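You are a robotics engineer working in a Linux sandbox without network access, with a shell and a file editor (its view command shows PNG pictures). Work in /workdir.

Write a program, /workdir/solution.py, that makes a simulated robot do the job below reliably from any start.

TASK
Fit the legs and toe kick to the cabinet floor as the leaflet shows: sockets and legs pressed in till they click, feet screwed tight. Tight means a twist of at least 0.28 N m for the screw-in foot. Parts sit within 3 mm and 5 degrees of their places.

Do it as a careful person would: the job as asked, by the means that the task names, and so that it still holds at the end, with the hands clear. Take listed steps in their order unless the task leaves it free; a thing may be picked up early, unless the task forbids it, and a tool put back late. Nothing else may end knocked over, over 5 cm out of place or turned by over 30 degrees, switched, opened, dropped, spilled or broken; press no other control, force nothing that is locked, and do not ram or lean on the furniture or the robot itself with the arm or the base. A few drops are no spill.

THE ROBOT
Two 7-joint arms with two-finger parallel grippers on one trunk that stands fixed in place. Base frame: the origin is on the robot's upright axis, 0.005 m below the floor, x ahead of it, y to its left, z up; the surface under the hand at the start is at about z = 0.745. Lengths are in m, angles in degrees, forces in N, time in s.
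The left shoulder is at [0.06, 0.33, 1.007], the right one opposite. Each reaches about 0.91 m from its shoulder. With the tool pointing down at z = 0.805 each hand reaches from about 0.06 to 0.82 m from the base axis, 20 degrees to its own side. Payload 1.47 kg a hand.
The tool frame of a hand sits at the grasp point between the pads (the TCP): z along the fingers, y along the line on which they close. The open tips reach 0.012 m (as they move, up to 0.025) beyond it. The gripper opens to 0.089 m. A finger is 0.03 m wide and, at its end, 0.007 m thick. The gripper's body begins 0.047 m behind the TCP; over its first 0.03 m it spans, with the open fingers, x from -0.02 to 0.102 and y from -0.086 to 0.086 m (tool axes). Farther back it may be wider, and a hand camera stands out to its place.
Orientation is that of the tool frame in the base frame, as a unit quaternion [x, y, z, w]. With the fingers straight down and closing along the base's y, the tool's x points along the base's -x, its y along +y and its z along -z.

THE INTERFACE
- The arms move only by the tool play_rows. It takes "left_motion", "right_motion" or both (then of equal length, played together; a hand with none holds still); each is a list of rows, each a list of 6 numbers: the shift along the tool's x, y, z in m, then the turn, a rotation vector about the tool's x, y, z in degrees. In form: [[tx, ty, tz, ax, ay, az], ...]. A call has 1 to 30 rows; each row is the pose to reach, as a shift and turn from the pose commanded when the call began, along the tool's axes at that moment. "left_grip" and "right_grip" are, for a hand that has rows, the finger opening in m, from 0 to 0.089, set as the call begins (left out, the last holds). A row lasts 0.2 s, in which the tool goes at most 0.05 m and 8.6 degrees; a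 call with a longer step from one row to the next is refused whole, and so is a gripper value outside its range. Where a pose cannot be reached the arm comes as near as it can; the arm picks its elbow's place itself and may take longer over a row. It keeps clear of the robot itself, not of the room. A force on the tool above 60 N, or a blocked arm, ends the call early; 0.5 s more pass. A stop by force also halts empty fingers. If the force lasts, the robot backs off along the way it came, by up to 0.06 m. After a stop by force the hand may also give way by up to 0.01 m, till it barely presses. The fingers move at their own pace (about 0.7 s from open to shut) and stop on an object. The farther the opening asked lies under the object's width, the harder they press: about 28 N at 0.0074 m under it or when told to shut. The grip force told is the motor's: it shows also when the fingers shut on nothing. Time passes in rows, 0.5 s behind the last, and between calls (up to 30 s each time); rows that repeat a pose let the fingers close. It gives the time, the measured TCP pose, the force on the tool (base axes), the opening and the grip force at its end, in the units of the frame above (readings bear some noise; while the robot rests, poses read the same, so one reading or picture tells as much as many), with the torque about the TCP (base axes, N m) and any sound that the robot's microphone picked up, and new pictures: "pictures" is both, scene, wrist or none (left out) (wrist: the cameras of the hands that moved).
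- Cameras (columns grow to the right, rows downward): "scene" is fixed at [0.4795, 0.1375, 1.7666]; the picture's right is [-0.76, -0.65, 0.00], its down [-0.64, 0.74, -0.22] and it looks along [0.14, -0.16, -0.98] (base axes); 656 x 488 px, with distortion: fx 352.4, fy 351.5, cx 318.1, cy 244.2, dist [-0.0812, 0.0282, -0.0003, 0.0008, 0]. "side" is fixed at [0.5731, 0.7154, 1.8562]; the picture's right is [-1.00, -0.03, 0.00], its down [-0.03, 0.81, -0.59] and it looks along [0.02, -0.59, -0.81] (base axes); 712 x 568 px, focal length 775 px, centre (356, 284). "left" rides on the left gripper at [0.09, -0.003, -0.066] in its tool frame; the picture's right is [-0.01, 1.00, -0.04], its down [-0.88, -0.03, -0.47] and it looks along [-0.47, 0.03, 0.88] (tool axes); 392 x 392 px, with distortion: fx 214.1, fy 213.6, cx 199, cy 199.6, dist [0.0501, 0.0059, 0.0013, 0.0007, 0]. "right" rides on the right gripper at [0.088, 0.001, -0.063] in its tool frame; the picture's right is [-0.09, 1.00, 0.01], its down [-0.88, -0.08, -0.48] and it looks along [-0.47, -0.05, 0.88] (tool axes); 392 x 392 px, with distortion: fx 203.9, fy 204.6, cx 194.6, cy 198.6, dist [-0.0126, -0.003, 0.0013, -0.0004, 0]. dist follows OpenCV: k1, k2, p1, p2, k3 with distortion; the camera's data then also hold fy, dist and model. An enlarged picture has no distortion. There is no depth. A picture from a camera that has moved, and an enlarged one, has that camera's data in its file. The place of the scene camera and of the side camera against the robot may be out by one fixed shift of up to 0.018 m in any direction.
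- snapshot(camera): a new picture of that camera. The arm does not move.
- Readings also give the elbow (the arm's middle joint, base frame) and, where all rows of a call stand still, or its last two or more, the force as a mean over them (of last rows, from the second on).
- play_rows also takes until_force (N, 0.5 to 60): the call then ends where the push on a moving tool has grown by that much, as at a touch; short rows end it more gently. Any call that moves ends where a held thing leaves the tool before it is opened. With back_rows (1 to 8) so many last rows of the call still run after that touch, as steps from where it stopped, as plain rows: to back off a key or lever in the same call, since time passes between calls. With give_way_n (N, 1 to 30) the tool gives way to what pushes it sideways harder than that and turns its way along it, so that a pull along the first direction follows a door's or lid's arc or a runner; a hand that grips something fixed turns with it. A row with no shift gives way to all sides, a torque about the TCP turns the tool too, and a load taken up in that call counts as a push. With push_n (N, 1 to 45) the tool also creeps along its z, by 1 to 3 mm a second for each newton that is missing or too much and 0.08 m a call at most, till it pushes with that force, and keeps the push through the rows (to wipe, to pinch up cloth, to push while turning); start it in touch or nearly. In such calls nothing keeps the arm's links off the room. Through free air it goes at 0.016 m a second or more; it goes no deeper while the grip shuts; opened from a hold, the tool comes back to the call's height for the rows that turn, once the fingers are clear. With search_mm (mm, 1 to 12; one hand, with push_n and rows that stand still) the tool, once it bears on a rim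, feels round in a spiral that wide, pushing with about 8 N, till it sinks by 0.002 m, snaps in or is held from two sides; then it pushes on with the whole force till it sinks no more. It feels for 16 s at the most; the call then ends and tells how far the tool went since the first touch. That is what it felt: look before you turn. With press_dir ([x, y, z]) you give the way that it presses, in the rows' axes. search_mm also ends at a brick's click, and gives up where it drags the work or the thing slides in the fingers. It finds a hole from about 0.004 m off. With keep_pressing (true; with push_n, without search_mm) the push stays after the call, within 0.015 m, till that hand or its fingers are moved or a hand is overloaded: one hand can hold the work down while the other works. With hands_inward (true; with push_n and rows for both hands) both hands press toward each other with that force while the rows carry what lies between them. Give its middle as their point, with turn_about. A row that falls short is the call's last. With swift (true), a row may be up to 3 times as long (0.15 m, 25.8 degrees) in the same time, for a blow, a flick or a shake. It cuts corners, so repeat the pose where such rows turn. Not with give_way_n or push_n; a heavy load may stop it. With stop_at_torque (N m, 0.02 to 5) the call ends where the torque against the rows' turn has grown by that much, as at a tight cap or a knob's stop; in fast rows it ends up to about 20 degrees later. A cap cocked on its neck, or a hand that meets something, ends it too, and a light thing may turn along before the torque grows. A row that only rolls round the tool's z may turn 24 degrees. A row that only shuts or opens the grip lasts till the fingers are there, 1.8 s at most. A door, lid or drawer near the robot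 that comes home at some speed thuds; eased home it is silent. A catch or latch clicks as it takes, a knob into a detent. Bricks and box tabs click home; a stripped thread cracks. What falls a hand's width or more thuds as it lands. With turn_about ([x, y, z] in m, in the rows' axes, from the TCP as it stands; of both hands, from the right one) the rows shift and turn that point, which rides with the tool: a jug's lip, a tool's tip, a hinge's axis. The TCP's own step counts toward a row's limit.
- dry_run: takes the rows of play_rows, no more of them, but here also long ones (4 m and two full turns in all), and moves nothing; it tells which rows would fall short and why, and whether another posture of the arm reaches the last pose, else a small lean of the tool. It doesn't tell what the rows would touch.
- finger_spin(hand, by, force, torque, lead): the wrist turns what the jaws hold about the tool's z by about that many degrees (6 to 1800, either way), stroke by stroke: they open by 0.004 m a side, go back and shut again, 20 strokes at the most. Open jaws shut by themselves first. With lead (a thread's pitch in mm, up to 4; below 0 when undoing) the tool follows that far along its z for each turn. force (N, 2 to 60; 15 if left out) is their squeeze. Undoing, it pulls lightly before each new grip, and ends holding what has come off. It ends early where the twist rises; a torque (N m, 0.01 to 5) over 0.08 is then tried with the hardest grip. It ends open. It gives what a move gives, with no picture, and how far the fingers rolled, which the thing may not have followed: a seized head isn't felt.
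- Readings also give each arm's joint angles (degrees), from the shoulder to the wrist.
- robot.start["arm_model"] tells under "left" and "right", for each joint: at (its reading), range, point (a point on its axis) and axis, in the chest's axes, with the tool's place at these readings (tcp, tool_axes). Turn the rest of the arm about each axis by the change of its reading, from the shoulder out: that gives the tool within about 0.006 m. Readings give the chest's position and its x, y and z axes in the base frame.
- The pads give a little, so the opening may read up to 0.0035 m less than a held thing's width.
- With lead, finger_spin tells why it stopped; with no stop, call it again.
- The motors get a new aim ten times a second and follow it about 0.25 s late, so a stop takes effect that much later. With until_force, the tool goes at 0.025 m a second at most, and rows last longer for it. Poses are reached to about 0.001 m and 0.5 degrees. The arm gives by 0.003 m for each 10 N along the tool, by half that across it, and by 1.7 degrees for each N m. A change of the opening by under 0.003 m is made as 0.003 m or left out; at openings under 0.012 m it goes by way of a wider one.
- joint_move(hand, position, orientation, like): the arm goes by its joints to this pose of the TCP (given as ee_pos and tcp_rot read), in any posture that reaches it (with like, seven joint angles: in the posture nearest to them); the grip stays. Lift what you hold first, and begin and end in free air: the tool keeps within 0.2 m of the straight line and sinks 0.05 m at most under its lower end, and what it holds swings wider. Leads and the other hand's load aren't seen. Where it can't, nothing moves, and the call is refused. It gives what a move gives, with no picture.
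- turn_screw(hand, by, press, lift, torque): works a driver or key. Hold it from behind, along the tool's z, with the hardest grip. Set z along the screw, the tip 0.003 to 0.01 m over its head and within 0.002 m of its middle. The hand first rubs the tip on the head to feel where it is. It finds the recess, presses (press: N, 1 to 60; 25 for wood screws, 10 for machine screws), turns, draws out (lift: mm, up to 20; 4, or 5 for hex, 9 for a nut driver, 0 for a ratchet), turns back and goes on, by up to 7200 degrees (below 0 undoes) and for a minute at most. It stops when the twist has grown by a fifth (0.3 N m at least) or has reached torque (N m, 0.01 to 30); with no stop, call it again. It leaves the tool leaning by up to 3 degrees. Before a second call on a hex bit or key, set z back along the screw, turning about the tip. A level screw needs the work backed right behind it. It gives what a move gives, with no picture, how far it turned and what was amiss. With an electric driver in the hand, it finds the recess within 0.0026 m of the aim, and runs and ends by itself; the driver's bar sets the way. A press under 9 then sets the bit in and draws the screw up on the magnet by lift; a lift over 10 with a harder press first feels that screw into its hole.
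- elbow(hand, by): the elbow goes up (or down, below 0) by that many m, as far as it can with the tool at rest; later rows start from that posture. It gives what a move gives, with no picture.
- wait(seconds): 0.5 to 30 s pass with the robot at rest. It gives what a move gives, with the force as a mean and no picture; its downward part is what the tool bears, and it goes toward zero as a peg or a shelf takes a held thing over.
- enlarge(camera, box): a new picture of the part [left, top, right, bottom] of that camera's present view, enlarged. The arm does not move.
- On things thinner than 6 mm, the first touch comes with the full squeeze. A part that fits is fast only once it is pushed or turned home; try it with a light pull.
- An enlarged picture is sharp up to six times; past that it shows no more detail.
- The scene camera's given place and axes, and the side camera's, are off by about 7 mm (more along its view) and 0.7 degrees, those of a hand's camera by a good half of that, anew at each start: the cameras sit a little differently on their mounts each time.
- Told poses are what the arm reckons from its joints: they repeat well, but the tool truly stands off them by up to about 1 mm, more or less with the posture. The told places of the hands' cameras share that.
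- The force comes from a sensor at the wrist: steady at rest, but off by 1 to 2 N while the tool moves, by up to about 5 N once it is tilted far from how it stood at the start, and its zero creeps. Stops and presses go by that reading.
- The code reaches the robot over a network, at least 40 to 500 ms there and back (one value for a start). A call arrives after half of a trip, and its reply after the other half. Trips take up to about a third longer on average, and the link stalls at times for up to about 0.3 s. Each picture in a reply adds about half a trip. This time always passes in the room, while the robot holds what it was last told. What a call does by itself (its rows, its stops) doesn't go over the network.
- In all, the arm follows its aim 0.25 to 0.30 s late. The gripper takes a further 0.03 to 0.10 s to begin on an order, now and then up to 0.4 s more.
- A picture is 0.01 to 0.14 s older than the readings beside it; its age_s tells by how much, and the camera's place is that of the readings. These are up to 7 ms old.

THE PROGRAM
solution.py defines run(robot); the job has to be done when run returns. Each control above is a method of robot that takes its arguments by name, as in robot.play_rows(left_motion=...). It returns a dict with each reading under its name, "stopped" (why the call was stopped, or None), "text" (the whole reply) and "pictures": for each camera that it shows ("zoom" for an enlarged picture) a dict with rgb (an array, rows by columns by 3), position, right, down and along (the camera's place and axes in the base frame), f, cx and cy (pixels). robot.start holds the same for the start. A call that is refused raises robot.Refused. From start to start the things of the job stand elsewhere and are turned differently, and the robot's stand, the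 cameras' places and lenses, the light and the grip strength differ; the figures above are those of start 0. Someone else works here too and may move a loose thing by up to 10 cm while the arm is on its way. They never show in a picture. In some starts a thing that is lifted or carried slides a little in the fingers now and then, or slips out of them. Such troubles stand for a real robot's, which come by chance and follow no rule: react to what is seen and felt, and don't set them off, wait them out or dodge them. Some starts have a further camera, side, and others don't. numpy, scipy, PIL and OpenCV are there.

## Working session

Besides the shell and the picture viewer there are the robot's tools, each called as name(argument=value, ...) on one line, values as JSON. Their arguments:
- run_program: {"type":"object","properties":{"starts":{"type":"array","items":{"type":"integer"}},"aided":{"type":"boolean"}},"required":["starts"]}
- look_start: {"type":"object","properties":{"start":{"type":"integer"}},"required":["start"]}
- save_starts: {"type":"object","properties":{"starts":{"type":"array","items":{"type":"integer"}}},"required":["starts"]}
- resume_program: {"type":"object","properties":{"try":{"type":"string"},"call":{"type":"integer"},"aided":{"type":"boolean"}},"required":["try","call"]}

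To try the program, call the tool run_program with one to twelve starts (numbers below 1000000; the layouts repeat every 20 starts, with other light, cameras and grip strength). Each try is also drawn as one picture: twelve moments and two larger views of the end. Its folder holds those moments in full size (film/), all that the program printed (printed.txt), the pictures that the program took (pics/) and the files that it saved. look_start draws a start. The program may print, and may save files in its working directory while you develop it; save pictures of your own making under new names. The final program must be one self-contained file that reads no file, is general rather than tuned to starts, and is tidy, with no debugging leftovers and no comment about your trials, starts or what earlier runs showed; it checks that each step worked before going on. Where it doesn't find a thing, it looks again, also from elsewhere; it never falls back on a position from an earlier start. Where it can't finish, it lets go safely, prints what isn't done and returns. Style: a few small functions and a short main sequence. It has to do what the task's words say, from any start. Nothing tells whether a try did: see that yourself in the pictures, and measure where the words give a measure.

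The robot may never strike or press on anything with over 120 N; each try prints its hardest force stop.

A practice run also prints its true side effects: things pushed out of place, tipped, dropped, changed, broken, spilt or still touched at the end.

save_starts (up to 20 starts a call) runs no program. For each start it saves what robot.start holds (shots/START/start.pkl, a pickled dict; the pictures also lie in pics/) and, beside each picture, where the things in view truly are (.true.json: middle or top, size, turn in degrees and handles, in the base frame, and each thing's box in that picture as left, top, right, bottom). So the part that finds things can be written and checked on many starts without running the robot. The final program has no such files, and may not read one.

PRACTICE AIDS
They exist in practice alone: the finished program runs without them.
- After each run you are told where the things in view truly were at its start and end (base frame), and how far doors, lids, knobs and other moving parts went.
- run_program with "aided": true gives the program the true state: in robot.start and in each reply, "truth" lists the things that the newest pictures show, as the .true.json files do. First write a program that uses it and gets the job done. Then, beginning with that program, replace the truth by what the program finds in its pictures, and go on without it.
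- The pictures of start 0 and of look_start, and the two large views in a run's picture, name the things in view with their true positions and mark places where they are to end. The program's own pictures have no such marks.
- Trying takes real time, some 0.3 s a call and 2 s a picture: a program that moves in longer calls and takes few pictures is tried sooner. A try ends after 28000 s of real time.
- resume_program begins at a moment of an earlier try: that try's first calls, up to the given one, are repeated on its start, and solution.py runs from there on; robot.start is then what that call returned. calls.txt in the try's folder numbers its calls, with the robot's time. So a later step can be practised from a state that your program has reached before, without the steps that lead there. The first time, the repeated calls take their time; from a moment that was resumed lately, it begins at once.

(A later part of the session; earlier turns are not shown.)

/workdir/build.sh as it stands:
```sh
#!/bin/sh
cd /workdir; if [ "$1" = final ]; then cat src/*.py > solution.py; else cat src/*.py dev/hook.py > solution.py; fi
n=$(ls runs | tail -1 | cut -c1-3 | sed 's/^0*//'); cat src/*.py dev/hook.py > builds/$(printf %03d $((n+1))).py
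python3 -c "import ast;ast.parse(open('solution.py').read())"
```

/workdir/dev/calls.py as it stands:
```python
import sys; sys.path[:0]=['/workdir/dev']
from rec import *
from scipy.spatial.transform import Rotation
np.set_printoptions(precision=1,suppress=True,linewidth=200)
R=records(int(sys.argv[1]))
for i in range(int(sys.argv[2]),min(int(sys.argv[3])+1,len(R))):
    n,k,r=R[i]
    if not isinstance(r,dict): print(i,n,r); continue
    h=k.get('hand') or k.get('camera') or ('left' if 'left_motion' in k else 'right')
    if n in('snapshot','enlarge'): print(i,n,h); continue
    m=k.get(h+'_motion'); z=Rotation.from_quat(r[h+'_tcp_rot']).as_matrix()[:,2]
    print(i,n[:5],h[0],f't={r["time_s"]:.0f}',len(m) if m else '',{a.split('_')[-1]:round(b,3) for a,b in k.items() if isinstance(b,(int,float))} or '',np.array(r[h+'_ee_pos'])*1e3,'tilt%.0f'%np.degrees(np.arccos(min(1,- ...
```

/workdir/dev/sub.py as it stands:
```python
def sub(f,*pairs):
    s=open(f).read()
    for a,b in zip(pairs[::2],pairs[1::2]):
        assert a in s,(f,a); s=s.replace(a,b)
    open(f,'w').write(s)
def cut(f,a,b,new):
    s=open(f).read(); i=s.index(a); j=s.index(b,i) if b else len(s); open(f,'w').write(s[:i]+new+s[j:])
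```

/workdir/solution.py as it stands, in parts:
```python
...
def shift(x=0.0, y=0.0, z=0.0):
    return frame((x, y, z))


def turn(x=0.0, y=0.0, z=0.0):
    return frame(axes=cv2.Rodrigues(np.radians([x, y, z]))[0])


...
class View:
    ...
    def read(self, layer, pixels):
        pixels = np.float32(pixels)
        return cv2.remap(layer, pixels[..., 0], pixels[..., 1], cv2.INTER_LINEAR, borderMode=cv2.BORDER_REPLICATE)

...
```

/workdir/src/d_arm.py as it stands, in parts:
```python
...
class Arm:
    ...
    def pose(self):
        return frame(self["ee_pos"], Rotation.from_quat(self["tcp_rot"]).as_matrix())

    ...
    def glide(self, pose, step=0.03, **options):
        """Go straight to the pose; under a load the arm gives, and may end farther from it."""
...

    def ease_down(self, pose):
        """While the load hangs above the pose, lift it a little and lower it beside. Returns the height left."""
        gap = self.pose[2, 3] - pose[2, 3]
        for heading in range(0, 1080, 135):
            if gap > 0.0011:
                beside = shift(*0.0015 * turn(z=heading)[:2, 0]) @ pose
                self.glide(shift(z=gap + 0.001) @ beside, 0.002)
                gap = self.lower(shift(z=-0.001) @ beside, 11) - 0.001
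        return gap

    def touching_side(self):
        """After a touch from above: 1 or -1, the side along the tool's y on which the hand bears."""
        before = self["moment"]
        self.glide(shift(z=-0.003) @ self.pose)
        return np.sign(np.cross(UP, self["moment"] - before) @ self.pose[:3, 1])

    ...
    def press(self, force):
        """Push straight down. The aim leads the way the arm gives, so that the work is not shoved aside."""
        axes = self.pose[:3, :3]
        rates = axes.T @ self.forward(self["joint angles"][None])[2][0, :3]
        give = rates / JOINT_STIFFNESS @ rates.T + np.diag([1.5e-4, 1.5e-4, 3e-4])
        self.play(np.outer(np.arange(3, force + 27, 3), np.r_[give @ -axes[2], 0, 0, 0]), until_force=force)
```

run_program(starts=[93,128,108], aided=true)

```text
start 93: the program ran to its end; ended at 539 s after 316 calls; force stops 0; side effects: none; picture: runs/034_start93/film.png
truly, at the start (base frame, m): cabinet floor panel middle [0.418, 0.091, 0.756], turned -93.0 degrees; toe kick middle [0.632, 0.116, 0.815], turned -102.0 degrees; leg socket middle [0.542, 0.446, 0.778], turned 93.0 degrees; leg socket middle [0.548, 0.335, 0.778], turned 93.0 degrees; leg socket middle [0.351, 0.459, 0.766], turned -28.0 degrees; leg socket middle [0.452, 0.329, 0.778], turned 93.0 degrees; cabinet leg middle [0.521, -0.122, 0.792], turned 116.0 degrees; cabinet leg middle [0.516, -0.218, 0.792], turned -4.0 degrees; cabinet leg middle [0.647, -0.204, 0.764], turned 101.0 degrees; cabinet leg middle [0.674, -0.131, 0.764], turned -69.0 degrees; screw-in foot middle [0.352, -0.113, 0.773], turned -179.0 degrees; screw-in foot middle [0.347, -0.21, 0.773], turned 111.0 degrees; screw-in foot middle [0.446, -0.118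, 0.773], turned 120.0 degrees; screw-in foot middle [0.465, -0.333, 0.767], turned 126.0 degrees; leg parts board middle [0.455, -0.167, 0.758], turned -93.0 degrees; leg socket parts board middle [0.497, 0.388, 0.758], turned -87.0 degrees
truly, at the end (base frame, m): cabinet floor panel middle [0.412, 0.092, 0.756], turned -93.0 degrees; toe kick middle [0.468, 0.088, 0.811], turned -93.0 degrees; leg socket middle [0.542, 0.446, 0.778], turned 93.0 degrees; leg socket middle [0.461, 0.183, 0.774], turned 87.0 degrees; leg socket middle [0.351, 0.459, 0.766], turned -28.0 degrees; leg socket middle [0.45, -0.005, 0.774], turned 87.0 degrees; cabinet leg middle [0.45, -0.005, 0.812], turned 129.0 degrees; cabinet leg middle [0.461, 0.183, 0.812], turned 32.0 degrees; cabinet leg middle [0.647, -0.204, 0.764], turned 101.0 degrees; cabinet leg middle [0.674, -0.131, 0.764], turned -69.0 degrees; screw-in foot middle [0.352, -0.113, 0.773], turned -179.0 degrees; screw-in foot middle [0.347, -0.21, 0.773], turned 111.0 degrees; screw-in foot middle [0.446, -0.118, 0.773], turned 120.0 degrees; screw-in foot middle [0.465, -0.333, 0.767], turned 126.0 degrees; leg socket parts board middle [0.497, 0.388, 0.758], turned -87.0 degrees
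[316] All parts are fitted.
[316] calls 316 sim 539.4 real 660 cpu 79

start 128: the program ran to its end; ended at 517 s after 307 calls; force stops 0; side effects: none; picture: runs/034_start128/film.png
truly, at the start (base frame, m): cabinet floor panel middle [0.436, 0.032, 0.754], turned -97.0 degrees; toe kick middle [0.634, 0.004, 0.811], turned -93.0 degrees; leg socket middle [0.563, 0.34, 0.776], turned 66.0 degrees; leg socket middle [0.519, 0.241, 0.776], turned 66.0 degrees; leg socket middle [0.478, 0.378, 0.776], turned 66.0 degrees; leg socket middle [0.434, 0.28, 0.776], turned 66.0 degrees; cabinet leg middle [0.523, -0.236, 0.789], turned 24.0 degrees; cabinet leg middle [0.509, -0.329, 0.789], turned -6.0 degrees; cabinet leg middle [0.687, -0.29, 0.762], turned -172.0 degrees; cabinet leg middle [0.668, -0.41, 0.762], turned 6.0 degrees; screw-in foot middle [0.36, -0.211, 0.771], turned -49.0 degrees; screw-in foot middle [0.346, -0.304, 0.771], turned -34.0 degrees; screw-in foot middle [0.451, -0.225, 0.771], turned 81.0 degrees; screw-in foot middle [0.506, -0.425, 0.764], turned 157.0 degrees; leg parts board middle [0.454, -0.273, 0.756], turned -99.0 degrees; toe kick parts board middle [0.65, 0.004, 0.763], turned -93.0 degrees
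truly, at the end (base frame, m): cabinet floor panel middle [0.433, 0.033, 0.754], turned -97.0 degrees; toe kick middle [0.486, 0.027, 0.809], turned -97.0 degrees; leg socket middle [0.464, -0.062, 0.772], turned -97.0 degrees; leg socket middle [0.485, 0.12, 0.772], turned -96.0 degrees; leg socket middle [0.478, 0.379, 0.776], turned 66.0 degrees; leg socket middle [0.434, 0.28, 0.776], turned 66.0 degrees; cabinet leg middle [0.464, -0.062, 0.808], turned 55.0 degrees; cabinet leg middle [0.485, 0.12, 0.808], turned 50.0 degrees; cabinet leg middle [0.687, -0.29, 0.762], turned -172.0 degrees; cabinet leg middle [0.668, -0.41, 0.762], turned 6.0 degrees; screw-in foot middle [0.36, -0.211, 0.771], turned -49.0 degrees; screw-in foot middle [0.346, -0.304, 0.771], turned -34.0 degrees; screw-in foot middle [0.451, -0.225, 0.771], turned 81.0 degrees; screw-in foot middle [0.506, -0.425, 0.764], turned 157.0 degrees; leg socket parts board middle [0.499, 0.31, 0.756], turned -114.0 degrees; leg parts board middle [0.454, -0.273, 0.756], turned -99.0 degrees
[307] All parts are fitted.
[307] calls 307 sim 516.6 real 611 cpu 82

start 108: the program ran to its end; ended at 505 s after 317 calls; force stops 0; side effects: none; picture: runs/034_start108/film.png
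truly, at the start (base frame, m): cabinet floor panel middle [0.436, 0.032, 0.754], turned -97.0 degrees; toe kick middle [0.634, 0.004, 0.811], turned -93.0 degrees; leg socket middle [0.564, 0.34, 0.776], turned 66.0 degrees; leg socket middle [0.52, 0.241, 0.776], turned 66.0 degrees; leg socket middle [0.478, 0.378, 0.776], turned 66.0 degrees; leg socket middle [0.434, 0.279, 0.776], turned 66.0 degrees; cabinet leg middle [0.523, -0.236, 0.789], turned 24.0 degrees; cabinet leg middle [0.509, -0.329, 0.789], turned -6.0 degrees; cabinet leg middle [0.687, -0.29, 0.762], turned -172.0 degrees; cabinet leg middle [0.668, -0.41, 0.762], turned 6.0 degrees; screw-in foot middle [0.36, -0.211, 0.771], turned -49.0 degrees; screw-in foot middle [0.346, -0.304, 0.771], turned -34.0 degrees; screw-in foot middle [0.451, -0.225, 0.771], turned 81.0 degrees; screw-in foot middle [0.506, -0.425, 0.764], turned 157.0 degrees; leg parts board middle [0.454, -0.273, 0.756], turned -99.0 degrees; leg socket parts board middle [0.499, 0.31, 0.756], turned -114.0 degrees
truly, at the end (base frame, m): cabinet floor panel middle [0.431, 0.031, 0.754], turned -97.0 degrees; toe kick middle [0.484, 0.025, 0.807], turned -97.0 degrees; leg socket middle [0.461, -0.065, 0.772], turned -97.0 degrees; leg socket middle [0.483, 0.117, 0.772], turned -97.0 degrees; leg socket middle [0.478, 0.379, 0.776], turned 66.0 degrees; leg socket middle [0.434, 0.28, 0.776], turned 66.0 degrees; cabinet leg middle [0.461, -0.065, 0.808], turned 50.0 degrees; cabinet leg middle [0.483, 0.117, 0.808], turned 50.0 degrees; cabinet leg middle [0.779, -0.328, 0.762], turned 88.0 degrees; cabinet leg middle [0.668, -0.41, 0.762], turned 6.0 degrees; screw-in foot middle [0.36, -0.211, 0.771], turned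 -49.0 degrees; screw-in foot middle [0.346, -0.304, 0.771], turned -34.0 degrees; screw-in foot middle [0.451, -0.225, 0.771], turned 81.0 degrees; screw-in foot middle [0.506, -0.425, 0.764], turned 157.0 degrees; leg socket parts board middle [0.499, 0.31, 0.756], turned -114.0 degrees; leg parts board middle [0.454, -0.273, 0.756], turned -99.0 degrees
[317] All parts are fitted.
[317] calls 317 sim 505.3 real 609 cpu 83
```

```bash
cd /workdir && for s in 93 128 108; do echo $s; grep "lower insert" runs/034_start$s/log.txt | tail -1; grep -E "^x.*true|lower ease" runs/034_start$s/log.txt | sed -E 's/.*lower ease.*/./; s/.* ([a-z0-9]+) gap ([-0-9.]+).*true ([-0-9.]+) (t[0-9]+).*/\1:\2\/\3\4/' | tr '\n' ' '; echo; done
```

```text
93
   191 lower insert 0.0
first:0.0/0.8t0 low:2.0/2.8t1 . . . . . . . . stir:1.4/2.8t1 low:0.3/0.8t1 stir:0.3/0.8t1 low:1.6/2.8t1 . . stir:-0.7/0.8t0 low:0.8/1.8t0 stir:0.8/1.8t0 low:2.0/2.8t1 . . stir:-0.2/0.8t0 low:0.3/0.8t0 stir:0.3/0.8t0 low:0.3/0.8t0 stir:0.3/0.8t0 low:0.2/0.8t0 stir:0.2/0.8t0 low:2.3/2.8t1 . . stir:0.3/0.8t0 low:0.9/0.8t0 stir:0.9/0.8t0 low:2.0/2.8t1 . . stir:-0.1/0.8t0 low:0.0/0.8t0 stir:0.0/0.8t0 low:2.3/2.8t1 . . stir:0.0/0.8t0 low:0.6/0.8t0 stir:0.6/0.8t0 low:0.7/0.8t0 stir:0.7/0.8t0 low:0.2/0.8t0 stir:0.2/0.8t0 released:0.3/0.8t0 
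128
   200 lower insert 2.8
. . . . . . . first:0.2/2.4t1 low:0.9/3.4t1 stir:0.9/3.4t1 low:1.6/4.4t2 . stir:-0.2/2.4t1 low:0.5/3.4t1 stir:0.5/3.4t1 low:0.2/2.4t1 stir:0.2/2.4t1 low:0.0/2.4t1 stir:0.0/2.4t1 low:0.5/3.4t1 stir:0.5/3.4t1 low:0.3/2.4t1 stir:0.3/2.4t1 low:0.1/2.4t1 stir:0.1/2.4t1 low:0.7/3.4t1 stir:0.7/3.4t1 low:0.9/3.4t1 stir:0.9/3.4t1 low:0.6/3.4t1 stir:0.6/3.4t1 low:0.8/3.4t1 stir:0.8/3.4t1 low:-0.5/1.4t1 stir:-0.5/1.4t1 low:1.2/3.4t1 . stir:0.6/2.4t1 low:0.6/2.4t1 stir:0.6/2.4t1 low:0.7/2.4t1 stir:0.7/2.4t1 released:-1.5/2.4t1 
108
   190 lower insert 0.5
first:0.5/1.4t1 low:0.6/1.4t0 stir:0.6/1.4t0 low:2.1/2.4t1 . . . . . . . stir:0.4/2.4t1 low:-0.3/1.4t1 stir:-0.3/1.4t1 low:0.6/2.4t1 stir:0.6/2.4t1 low:0.5/2.4t1 stir:0.5/2.4t1 low:0.5/2.4t1 stir:0.5/2.4t1 low:1.0/3.4t1 stir:1.0/3.4t1 low:-0.2/2.4t1 stir:-0.2/2.4t1 low:0.0/1.4t1 stir:0.0/1.4t1 low:0.8/2.4t1 stir:0.8/2.4t1 low:3.6/0.4t0 . . . . stir:0.0/0.4t1 low:2.0/2.4t1 . . . . . . . stir:-0.1/2.4t1 low:-0.7/1.4t1 stir:-0.7/1.4t1 low:1.1/3.4t1 stir:1.1/3.4t1 low:0.4/2.4t1 stir:0.4/2.4t1 low:-0.6/1.4t0 stir:-0.6/1.4t0 released:0.1/0.4t0 
```

```bash
cd /workdir && python3 - <<'EOF'
import sys; sys.path[:0]=['dev']
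from sub import sub,cut
cut('src/d_arm.py','    def ease_down','    def touching_side','''    def ease_down(self, pose):
        """While the load hangs above the pose, lift it a little and press it down beside. Returns the height left."""
        self.press(5)
        for heading in range(0, 1080, 135):
            gap = self.pose[2, 3] - pose[2, 3]
            if gap > 0.001:
                self.glide(shift(*0.0018 * turn(z=heading)[:2, 0], gap + 0.003) @ pose, 0.002)
                self.press(7)
        return self.pose[2, 3] - pose[2, 3]

''')
EOF
./build.sh && cat dev/ring.py >> solution.py && python3 -c "import ast;ast.parse(open('solution.py').read())"
```

```text
(no output)
```

run_program(starts=[93,128,108], aided=true)

```text
start 93: the program ran to its end; ended at 544 s after 309 calls; force stops 0; side effects: none; picture: runs/035_start93/film.png
truly, at the start (base frame, m): cabinet floor panel middle [0.418, 0.091, 0.756], turned -93.0 degrees; toe kick middle [0.632, 0.116, 0.815], turned -102.0 degrees; leg socket middle [0.542, 0.446, 0.778], turned 93.0 degrees; leg socket middle [0.548, 0.335, 0.778], turned 93.0 degrees; leg socket middle [0.351, 0.459, 0.766], turned -28.0 degrees; leg socket middle [0.452, 0.329, 0.778], turned 93.0 degrees; cabinet leg middle [0.521, -0.122, 0.792], turned 116.0 degrees; cabinet leg middle [0.516, -0.218, 0.792], turned -4.0 degrees; cabinet leg middle [0.647, -0.204, 0.764], turned 101.0 degrees; cabinet leg middle [0.674, -0.131, 0.764], turned -69.0 degrees; screw-in foot middle [0.352, -0.113, 0.773], turned -179.0 degrees; screw-in foot middle [0.347, -0.21, 0.773], turned 111.0 degrees; screw-in foot middle [0.446, -0.118, 0.773], turned 120.0 degrees; screw-in foot middle [0.465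, -0.333, 0.767], turned 126.0 degrees; leg parts board middle [0.455, -0.167, 0.758], turned -93.0 degrees; leg socket parts board middle [0.497, 0.388, 0.758], turned -87.0 degrees
truly, at the end (base frame, m): cabinet floor panel middle [0.413, 0.092, 0.756], turned -93.0 degrees; toe kick middle [0.468, 0.089, 0.811], turned -93.0 degrees; leg socket middle [0.542, 0.446, 0.778], turned 93.0 degrees; leg socket middle [0.461, 0.184, 0.774], turned 87.0 degrees; leg socket middle [0.351, 0.459, 0.766], turned -28.0 degrees; leg socket middle [0.45, -0.005, 0.774], turned 87.0 degrees; cabinet leg middle [0.45, -0.005, 0.812], turned 124.0 degrees; cabinet leg middle [0.461, 0.184, 0.812], turned 44.0 degrees; cabinet leg middle [0.647, -0.204, 0.764], turned 101.0 degrees; cabinet leg middle [0.674, -0.131, 0.764], turned -69.0 degrees; screw-in foot middle [0.352, -0.113, 0.773], turned -179.0 degrees; screw-in foot middle [0.347, -0.21, 0.773], turned 111.0 degrees; screw-in foot middle [0.446, -0.118, 0.773], turned 120.0 degrees; screw-in foot middle [0.465, -0.333, 0.767], turned 126.0 degrees; leg socket parts board middle [0.497, 0.388, 0.758], turned -87.0 degrees
[309] All parts are fitted.
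[309] calls 309 sim 543.6 real 717 cpu 77

start 128: the program ran to its end; ended at 1019 s after 604 calls; force stops 0; side effects: none; picture: runs/035_start128/film.png
truly, at the start (base frame, m): cabinet floor panel middle [0.436, 0.032, 0.754], turned -97.0 degrees; toe kick middle [0.634, 0.004, 0.811], turned -93.0 degrees; leg socket middle [0.563, 0.34, 0.776], turned 66.0 degrees; leg socket middle [0.519, 0.241, 0.776], turned 66.0 degrees; leg socket middle [0.478, 0.378, 0.776], turned 66.0 degrees; leg socket middle [0.434, 0.28, 0.776], turned 66.0 degrees; cabinet leg middle [0.523, -0.236, 0.789], turned 24.0 degrees; cabinet leg middle [0.509, -0.329, 0.789], turned -6.0 degrees; cabinet leg middle [0.687, -0.29, 0.762], turned -172.0 degrees; cabinet leg middle [0.668, -0.41, 0.762], turned 6.0 degrees; screw-in foot middle [0.36, -0.211, 0.771], turned -49.0 degrees; screw-in foot middle [0.346, -0.304, 0.771], turned -34.0 degrees; screw-in foot middle [0.451, -0.225, 0.771], turned 81.0 degrees; screw-in foot middle [0.506, -0.425, 0.764], turned 157.0 degrees; leg parts board middle [0.454, -0.273, 0.756], turned -99.0 degrees; toe kick parts board middle [0.65, 0.004, 0.763], turned -93.0 degrees
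truly, at the end (base frame, m): cabinet floor panel middle [0.429, 0.031, 0.754], turned -96.0 degrees; toe kick middle [0.483, 0.024, 0.807], turned -96.0 degrees; leg socket middle [0.461, -0.065, 0.772], turned -96.0 degrees; leg socket middle [0.48, 0.117, 0.772], turned -96.0 degrees; leg socket middle [0.478, 0.38, 0.776], turned 67.0 degrees; leg socket middle [0.434, 0.281, 0.776], turned 67.0 degrees; cabinet leg middle [0.461, -0.065, 0.808], turned 48.0 degrees; cabinet leg middle [0.48, 0.117, 0.808], turned 42.0 degrees; cabinet leg middle [0.687, -0.29, 0.762], turned -172.0 degrees; cabinet leg middle [0.668, -0.41, 0.762], turned 6.0 degrees; screw-in foot middle [0.36, -0.211, 0.771], turned -49.0 degrees; screw-in foot middle [0.346, -0.304, 0.771], turned -34.0 degrees; screw-in foot middle [0.451, -0.225, 0.771], turned 81.0 degrees; screw-in foot middle [0.506, -0.425, 0.764], turned 157.0 degrees; leg socket parts board middle [0.499, 0.312, 0.756], turned -113.0 degrees; leg parts board middle [0.454, -0.273, 0.756], turned -99.0 degrees
[604] All parts are fitted.
[604] calls 604 sim 1018.9 real 1466 cpu 83

start 108: the program ran to its end; ended at 592 s after 372 calls; force stops 0; side effects: none; picture: runs/035_start108/film.png
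truly, at the start (base frame, m): cabinet floor panel middle [0.436, 0.032, 0.754], turned -97.0 degrees; toe kick middle [0.634, 0.004, 0.811], turned -93.0 degrees; leg socket middle [0.564, 0.34, 0.776], turned 66.0 degrees; leg socket middle [0.52, 0.241, 0.776], turned 66.0 degrees; leg socket middle [0.478, 0.378, 0.776], turned 66.0 degrees; leg socket middle [0.434, 0.279, 0.776], turned 66.0 degrees; cabinet leg middle [0.523, -0.236, 0.789], turned 24.0 degrees; cabinet leg middle [0.509, -0.329, 0.789], turned -6.0 degrees; cabinet leg middle [0.687, -0.29, 0.762], turned -172.0 degrees; cabinet leg middle [0.668, -0.41, 0.762], turned 6.0 degrees; screw-in foot middle [0.36, -0.211, 0.771], turned -49.0 degrees; screw-in foot middle [0.346, -0.304, 0.771], turned -34.0 degrees; screw-in foot middle [0.451, -0.225, 0.771], turned 81.0 degrees; screw-in foot middle [0.506, -0.425, 0.764], turned 157.0 degrees; leg parts board middle [0.454, -0.273, 0.756], turned -99.0 degrees; leg socket parts board middle [0.499, 0.31, 0.756], turned -114.0 degrees
truly, at the end (base frame, m): cabinet floor panel middle [0.431, 0.031, 0.754], turned -97.0 degrees; toe kick middle [0.485, 0.024, 0.807], turned -97.0 degrees; leg socket middle [0.461, -0.065, 0.772], turned -98.0 degrees; leg socket middle [0.483, 0.117, 0.772], turned -97.0 degrees; leg socket middle [0.478, 0.378, 0.776], turned 66.0 degrees; leg socket middle [0.434, 0.28, 0.776], turned 66.0 degrees; cabinet leg middle [0.461, -0.065, 0.808], turned 45.0 degrees; cabinet leg middle [0.483, 0.117, 0.808], turned 53.0 degrees; cabinet leg middle [0.687, -0.29, 0.762], turned -172.0 degrees; cabinet leg middle [0.668, -0.41, 0.762], turned 6.0 degrees; screw-in foot middle [0.36, -0.211, 0.771], turned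 -49.0 degrees; screw-in foot middle [0.346, -0.304, 0.771], turned -34.0 degrees; screw-in foot middle [0.451, -0.225, 0.771], turned 81.0 degrees; screw-in foot middle [0.506, -0.425, 0.764], turned 157.0 degrees; leg socket parts board middle [0.499, 0.31, 0.756], turned -114.0 degrees; leg parts board middle [0.454, -0.273, 0.756], turned -99.0 degrees
[372] All parts are fitted.
[372] calls 372 sim 592.0 real 820 cpu 83
```

```bash
cd /workdir && for s in 93 128 108; do echo $s; grep "lower insert" runs/035_start$s/log.txt | tail -1; grep -E "^x.*true" runs/035_start$s/log.txt | sed -E 's/^x ([0-9]+) .*\b([a-z0-9]+) gap ([-0-9.]+).*true ([-0-9.]+) (t[0-9]+).*/\1\2:\3\/\4\5/' | tr '\n' ' '; echo; done
```

```text
93
   192 lower insert 0.9
194first:0.2/0.7t0 198low:2.1/2.7t1 202stir:0.2/0.7t0 206low:0.3/0.7t0 208stir:0.1/0.7t0 212low:2.1/2.7t1 218stir:0.3/0.7t0 222low:0.3/0.7t0 224stir:0.2/0.7t0 228low:2.4/2.7t1 232stir:-0.1/0.7t0 236low:0.5/0.7t0 238stir:0.0/0.7t0 242low:0.5/0.7t0 244stir:0.2/0.7t0 248low:0.4/0.7t0 250stir:0.1/0.7t0 254low:2.0/2.7t1 258stir:0.1/0.7t0 262low:0.4/0.7t0 264stir:0.0/0.7t0 268low:2.1/2.7t1 272stir:0.1/0.7t0 276low:1.7/1.7t1 278stir:0.1/0.7t0 282low:0.3/0.7t0 284stir:-0.1/0.7t0 288low:0.2/0.7t0 290stir:0.1/0.7t0 294low:0.0/0.7t0 296stir:0.0/0.7t0 300low:0.9/0.7t0 302stir:-0.1/0.7t0 304released:0.2/0.7t0 
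128
   253 lower insert 2.5
261first:0.5/0.5t0 265low:0.5/0.5t0 267stir:0.5/0.5t0 271low:2.7/2.5t1 289stir:7.8/2.5t1 293low:5.9/0.5t1 311stir:5.8/0.5t0 315low:7.9/2.5t1 333stir:5.5/0.5t0 337low:5.6/0.5t0 355stir:5.7/0.5t0 359low:7.5/3.5t1 377stir:5.5/0.5t0 381low:5.2/0.5t0 399stir:5.4/0.5t0 403low:5.1/0.5t0 421stir:5.1/0.5t0 425low:4.9/0.5t0 443stir:4.8/0.5t0 447low:4.8/0.5t0 465stir:4.6/0.5t0 469low:4.9/0.5t0 487stir:4.6/0.5t1 491low:4.4/0.5t0 509stir:4.2/0.5t0 513low:4.3/0.5t0 531stir:4.1/0.5t0 535low:4.0/0.5t0 553stir:4.2/0.5t1 557low:4.0/0.5t0 575stir:3.9/0.5t0 579low:3.9/0.5t0 597stir:3.8/0.5t0 599released:4.0/0.5t0 
108
   191 lower insert 2.4
199first:0.4/0.4t0 203low:0.4/0.4t0 205stir:0.3/0.4t0 209low:2.7/3.4t1 217stir:0.1/0.4t0 221low:0.3/0.4t0 223stir:0.1/0.4t0 227low:2.3/2.4t1 245stir:2.1/2.4t1 249low:0.3/1.4t0 251stir:-0.1/0.4t0 255low:1.9/2.4t1 263stir:-0.3/0.4t0 267low:2.2/2.4t1 275stir:0.2/0.4t0 279low:2.2/2.4t1 287stir:0.0/0.4t0 291low:0.4/0.4t0 293stir:-0.1/0.4t0 297low:2.5/2.4t1 305stir:-0.1/0.4t0 309low:0.5/0.4t0 311stir:0.3/0.4t0 315low:2.1/2.4t1 323stir:-0.2/0.4t0 327low:0.1/0.4t0 329stir:0.1/0.4t0 333low:2.1/2.4t1 341stir:0.0/0.4t0 345low:2.0/2.4t1 353stir:0.0/0.4t0 357low:2.1/2.4t1 365stir:0.0/0.4t0 367released:0.1/0.4t0 
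```

```bash
cd /workdir; grep -E "lower|track_load" runs/035_start128/log.txt | sed -n 18,36p | cut -c1-80; python3 dev/calls.py 128 271 288 | cut -c1-100; python3 dev/calls.py 128 189 212 | cut -c1-100
```

```text
   150 lower gauge 10.9
   152 track_load 0.51 -1.2 -0.5 -0.0 0.0 -0.1 1.6
   155 lower insert 1.6
   163 lower reach_over 0.7
   170 lower straddle -0.6
   178 lower gauge 11.2
   180 track_load 0.71 -1.1 0.1 0.0 -0.0 -0.3 5.9
   183 lower insert 1.6
   191 lower reach_over 0.8
   198 lower straddle -0.6
   204 lower gauge 10.8
   206 track_load 0.56 0.7 0.1 0.0 0.1 -0.2 0.1
   209 lower insert 2.7
   228 track_load 0.61 0.5 0.2 -0.0 0.1 -0.2 -0.1
   231 lower insert 2.7
   250 track_load 0.55 -0.3 -0.3 0.0 0.1 -0.3 0.1
   253 lower insert 2.5
   264 lower _release 0.5
   270 lower _release 2.7
271 snapshot right
272 play_ r t=510 10 {'force': 5} [514.7  27.8 852.8] tilt1 F [-0.4 -3.7 -1.1] w16.8  and): the forc
273 play_ r t=511 3  [515.   27.4 854.9] tilt1 F [-0.8 -0.3 -3.4] w16.8  
274 play_ r t=513 11 {'force': 7} [514.7  26.5 852.9] tilt1 F [-0.3 -0.6 -2.3] w16.8  and): the forc
275 play_ r t=514 3  [513.3  27.3 855.2] tilt0 F [ 1.6  0.1 -3.7] w16.8  
276 play_ r t=516 11 {'force': 7} [513.2  26.4 852.8] tilt0 F [ 0.9 -0.4 -2.2] w16.8  and): the forc
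277 play_ r t=518 3  [513.1  25.3 855.1] tilt0 F [ 0.9  2.3 -3.7] w16.8  
278 play_ r t=520 11 {'force': 7} [512.6  24.5 852.9] tilt0 F [ 0.6  0.1 -2.4] w16.8  and): the forc
279 play_ r t=521 4  [514.6  26.  855.3] tilt0 F [-1.8 -1.1 -3.7] w16.8  
280 play_ r t=523 11 {'force': 7} [514.2  25.4 852.6] tilt0 F [-0.2 -0.5 -2.6] w16.8  and): the forc
281 play_ r t=524 3  [513.2  26.2 855.5] tilt0 F [ 0.3 -0.4 -3.5] w16.8  
282 play_ r t=526 11 {'force': 7} [512.2  24.9 852.7] tilt0 F [ 0.8  0.2 -1.8] w16.8  and): the forc
283 play_ r t=528 4  [514.5  26.6 858. ] tilt0 F [-1.1  1.6  2.6] w16.8  
284 play_ r t=529 11 {'force': 7} [514.   25.8 858. ] tilt0 F [-1.8  0.8 -1.3] w16.8  and): the forc
285 play_ r t=531 3  [515.   26.7 859.7] tilt0 F [-2.4 -1.3 -4.1] w16.8  
286 play_ r t=532 11 {'force': 7} [514.9  26.6 858.2] tilt0 F [-0.1 -0.7 -2.5] w16.8  and): the forc
287 play_ r t=534 4  [513.3  25.3 860.9] tilt1 F [ 1.7  1.9 -3.6] w16.8  
288 play_ r t=536 11 {'force': 7} [512.6  24.6 858. ] tilt1 F [ 0.8  0.1 -2.4] w16.8  and): the forc
189 snapshot right
190 play_ r t=369 3  [485.7 120.6 880.1] tilt0 F [0.  0.  0.1] w0.0  
191 play_ r t=371 4 {'force': 4} [485.5 120.7 874.9] tilt0 F [ 0.3 -0.1  0.4] w0.0  
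192 play_ r t=375 23 {'force': 44} [485.  120.3 873.8] tilt0 F [-0.5 -1.2  1.8] w0.0 snap hand): the
193 play_ r t=377 3  [484.9 120.2 913.1] tilt0 F [-0.1 -0.3  0. ] w0.0  
194 play_ r t=378 1 {'grip': 0.044} [485.  120.2 913.6] tilt0 F [-0.3 -0.3  0.1] w44.0  
195 joint r t=380   [662.9   2.9 915. ] tilt0 F [ 0.  -0.4  0.3] w44.0  
196 snapshot right
197 play_ r t=382 2  [662.3   4.1 896. ] tilt0 F [ 0.  -0.2  0.2] w44.0  
198 play_ r t=385 12 {'force': 6} [662.1   4.4 854.8] tilt0 F [ 0.  -0.2  0.2] w44.0  
199 play_ r t=387 1 {'grip': 0.0} [662.2   4.4 855.2] tilt0 F [ 0.4 -0.4  0.2] w16.8  
200 play_ r t=388 2  [662.    4.3 885.3] tilt0 F [-0.2  0.1 -4.1] w16.8  
201 joint r t=390   [524.4  24.9 931. ] tilt1 F [ 0.4 -0.2 -3.3] w16.8  
202 snapshot right
203 play_ r t=392 2  [525.2  22.8 925.9] tilt0 F [ 0.1 -0.2 -3.3] w16.8  
204 play_ r t=396 25 {'force': 4} [524.9  23.3 889.7] tilt1 F [ 0.  -0.2 -2. ] w16.8  hand): the for
205 play_ r t=398 3  [516.4  24.7 904.9] tilt1 F [-0.1 -0.4 -3.4] w16.8  
206 snapshot right
207 play_ r t=400 2  [516.6  24.9 895.5] tilt0 F [ 0.   0.2 -3.7] w16.8  
208 play_ r t=401 2  [516.7  26.2 892.9] tilt0 F [ 0.  -0.1 -3.5] w16.8  
209 play_ r t=406 23 {'force': 11} [517.   25.5 852.9] tilt0 F [-2.2 -2.2  2.6] w16.8  
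210 play_ r t=408 10 {'force': 5} [516.8  25.5 852.9] tilt0 F [ 0.  -0.6 -2.4] w16.8  and): the forc
211 play_ r t=409 3  [517.6  25.3 854.6] tilt1 F [-1.9 -1.3 -4.2] w16.8  
212 play_ r t=411 11 {'force': 7} [517.9  24.7 852.8] tilt0 F [-0.4 -0.4 -2.5] w16.8  and): the forc
```

```bash
cd /workdir && ./build.sh final && cp solution.py builds/final_036.py && rm -rf src_036 && cp -r src src_036 && awk 'length>120' solution.py | wc -l; grep -n "hook\|pickle\|experiment" solution.py | head
```

```text
0
```

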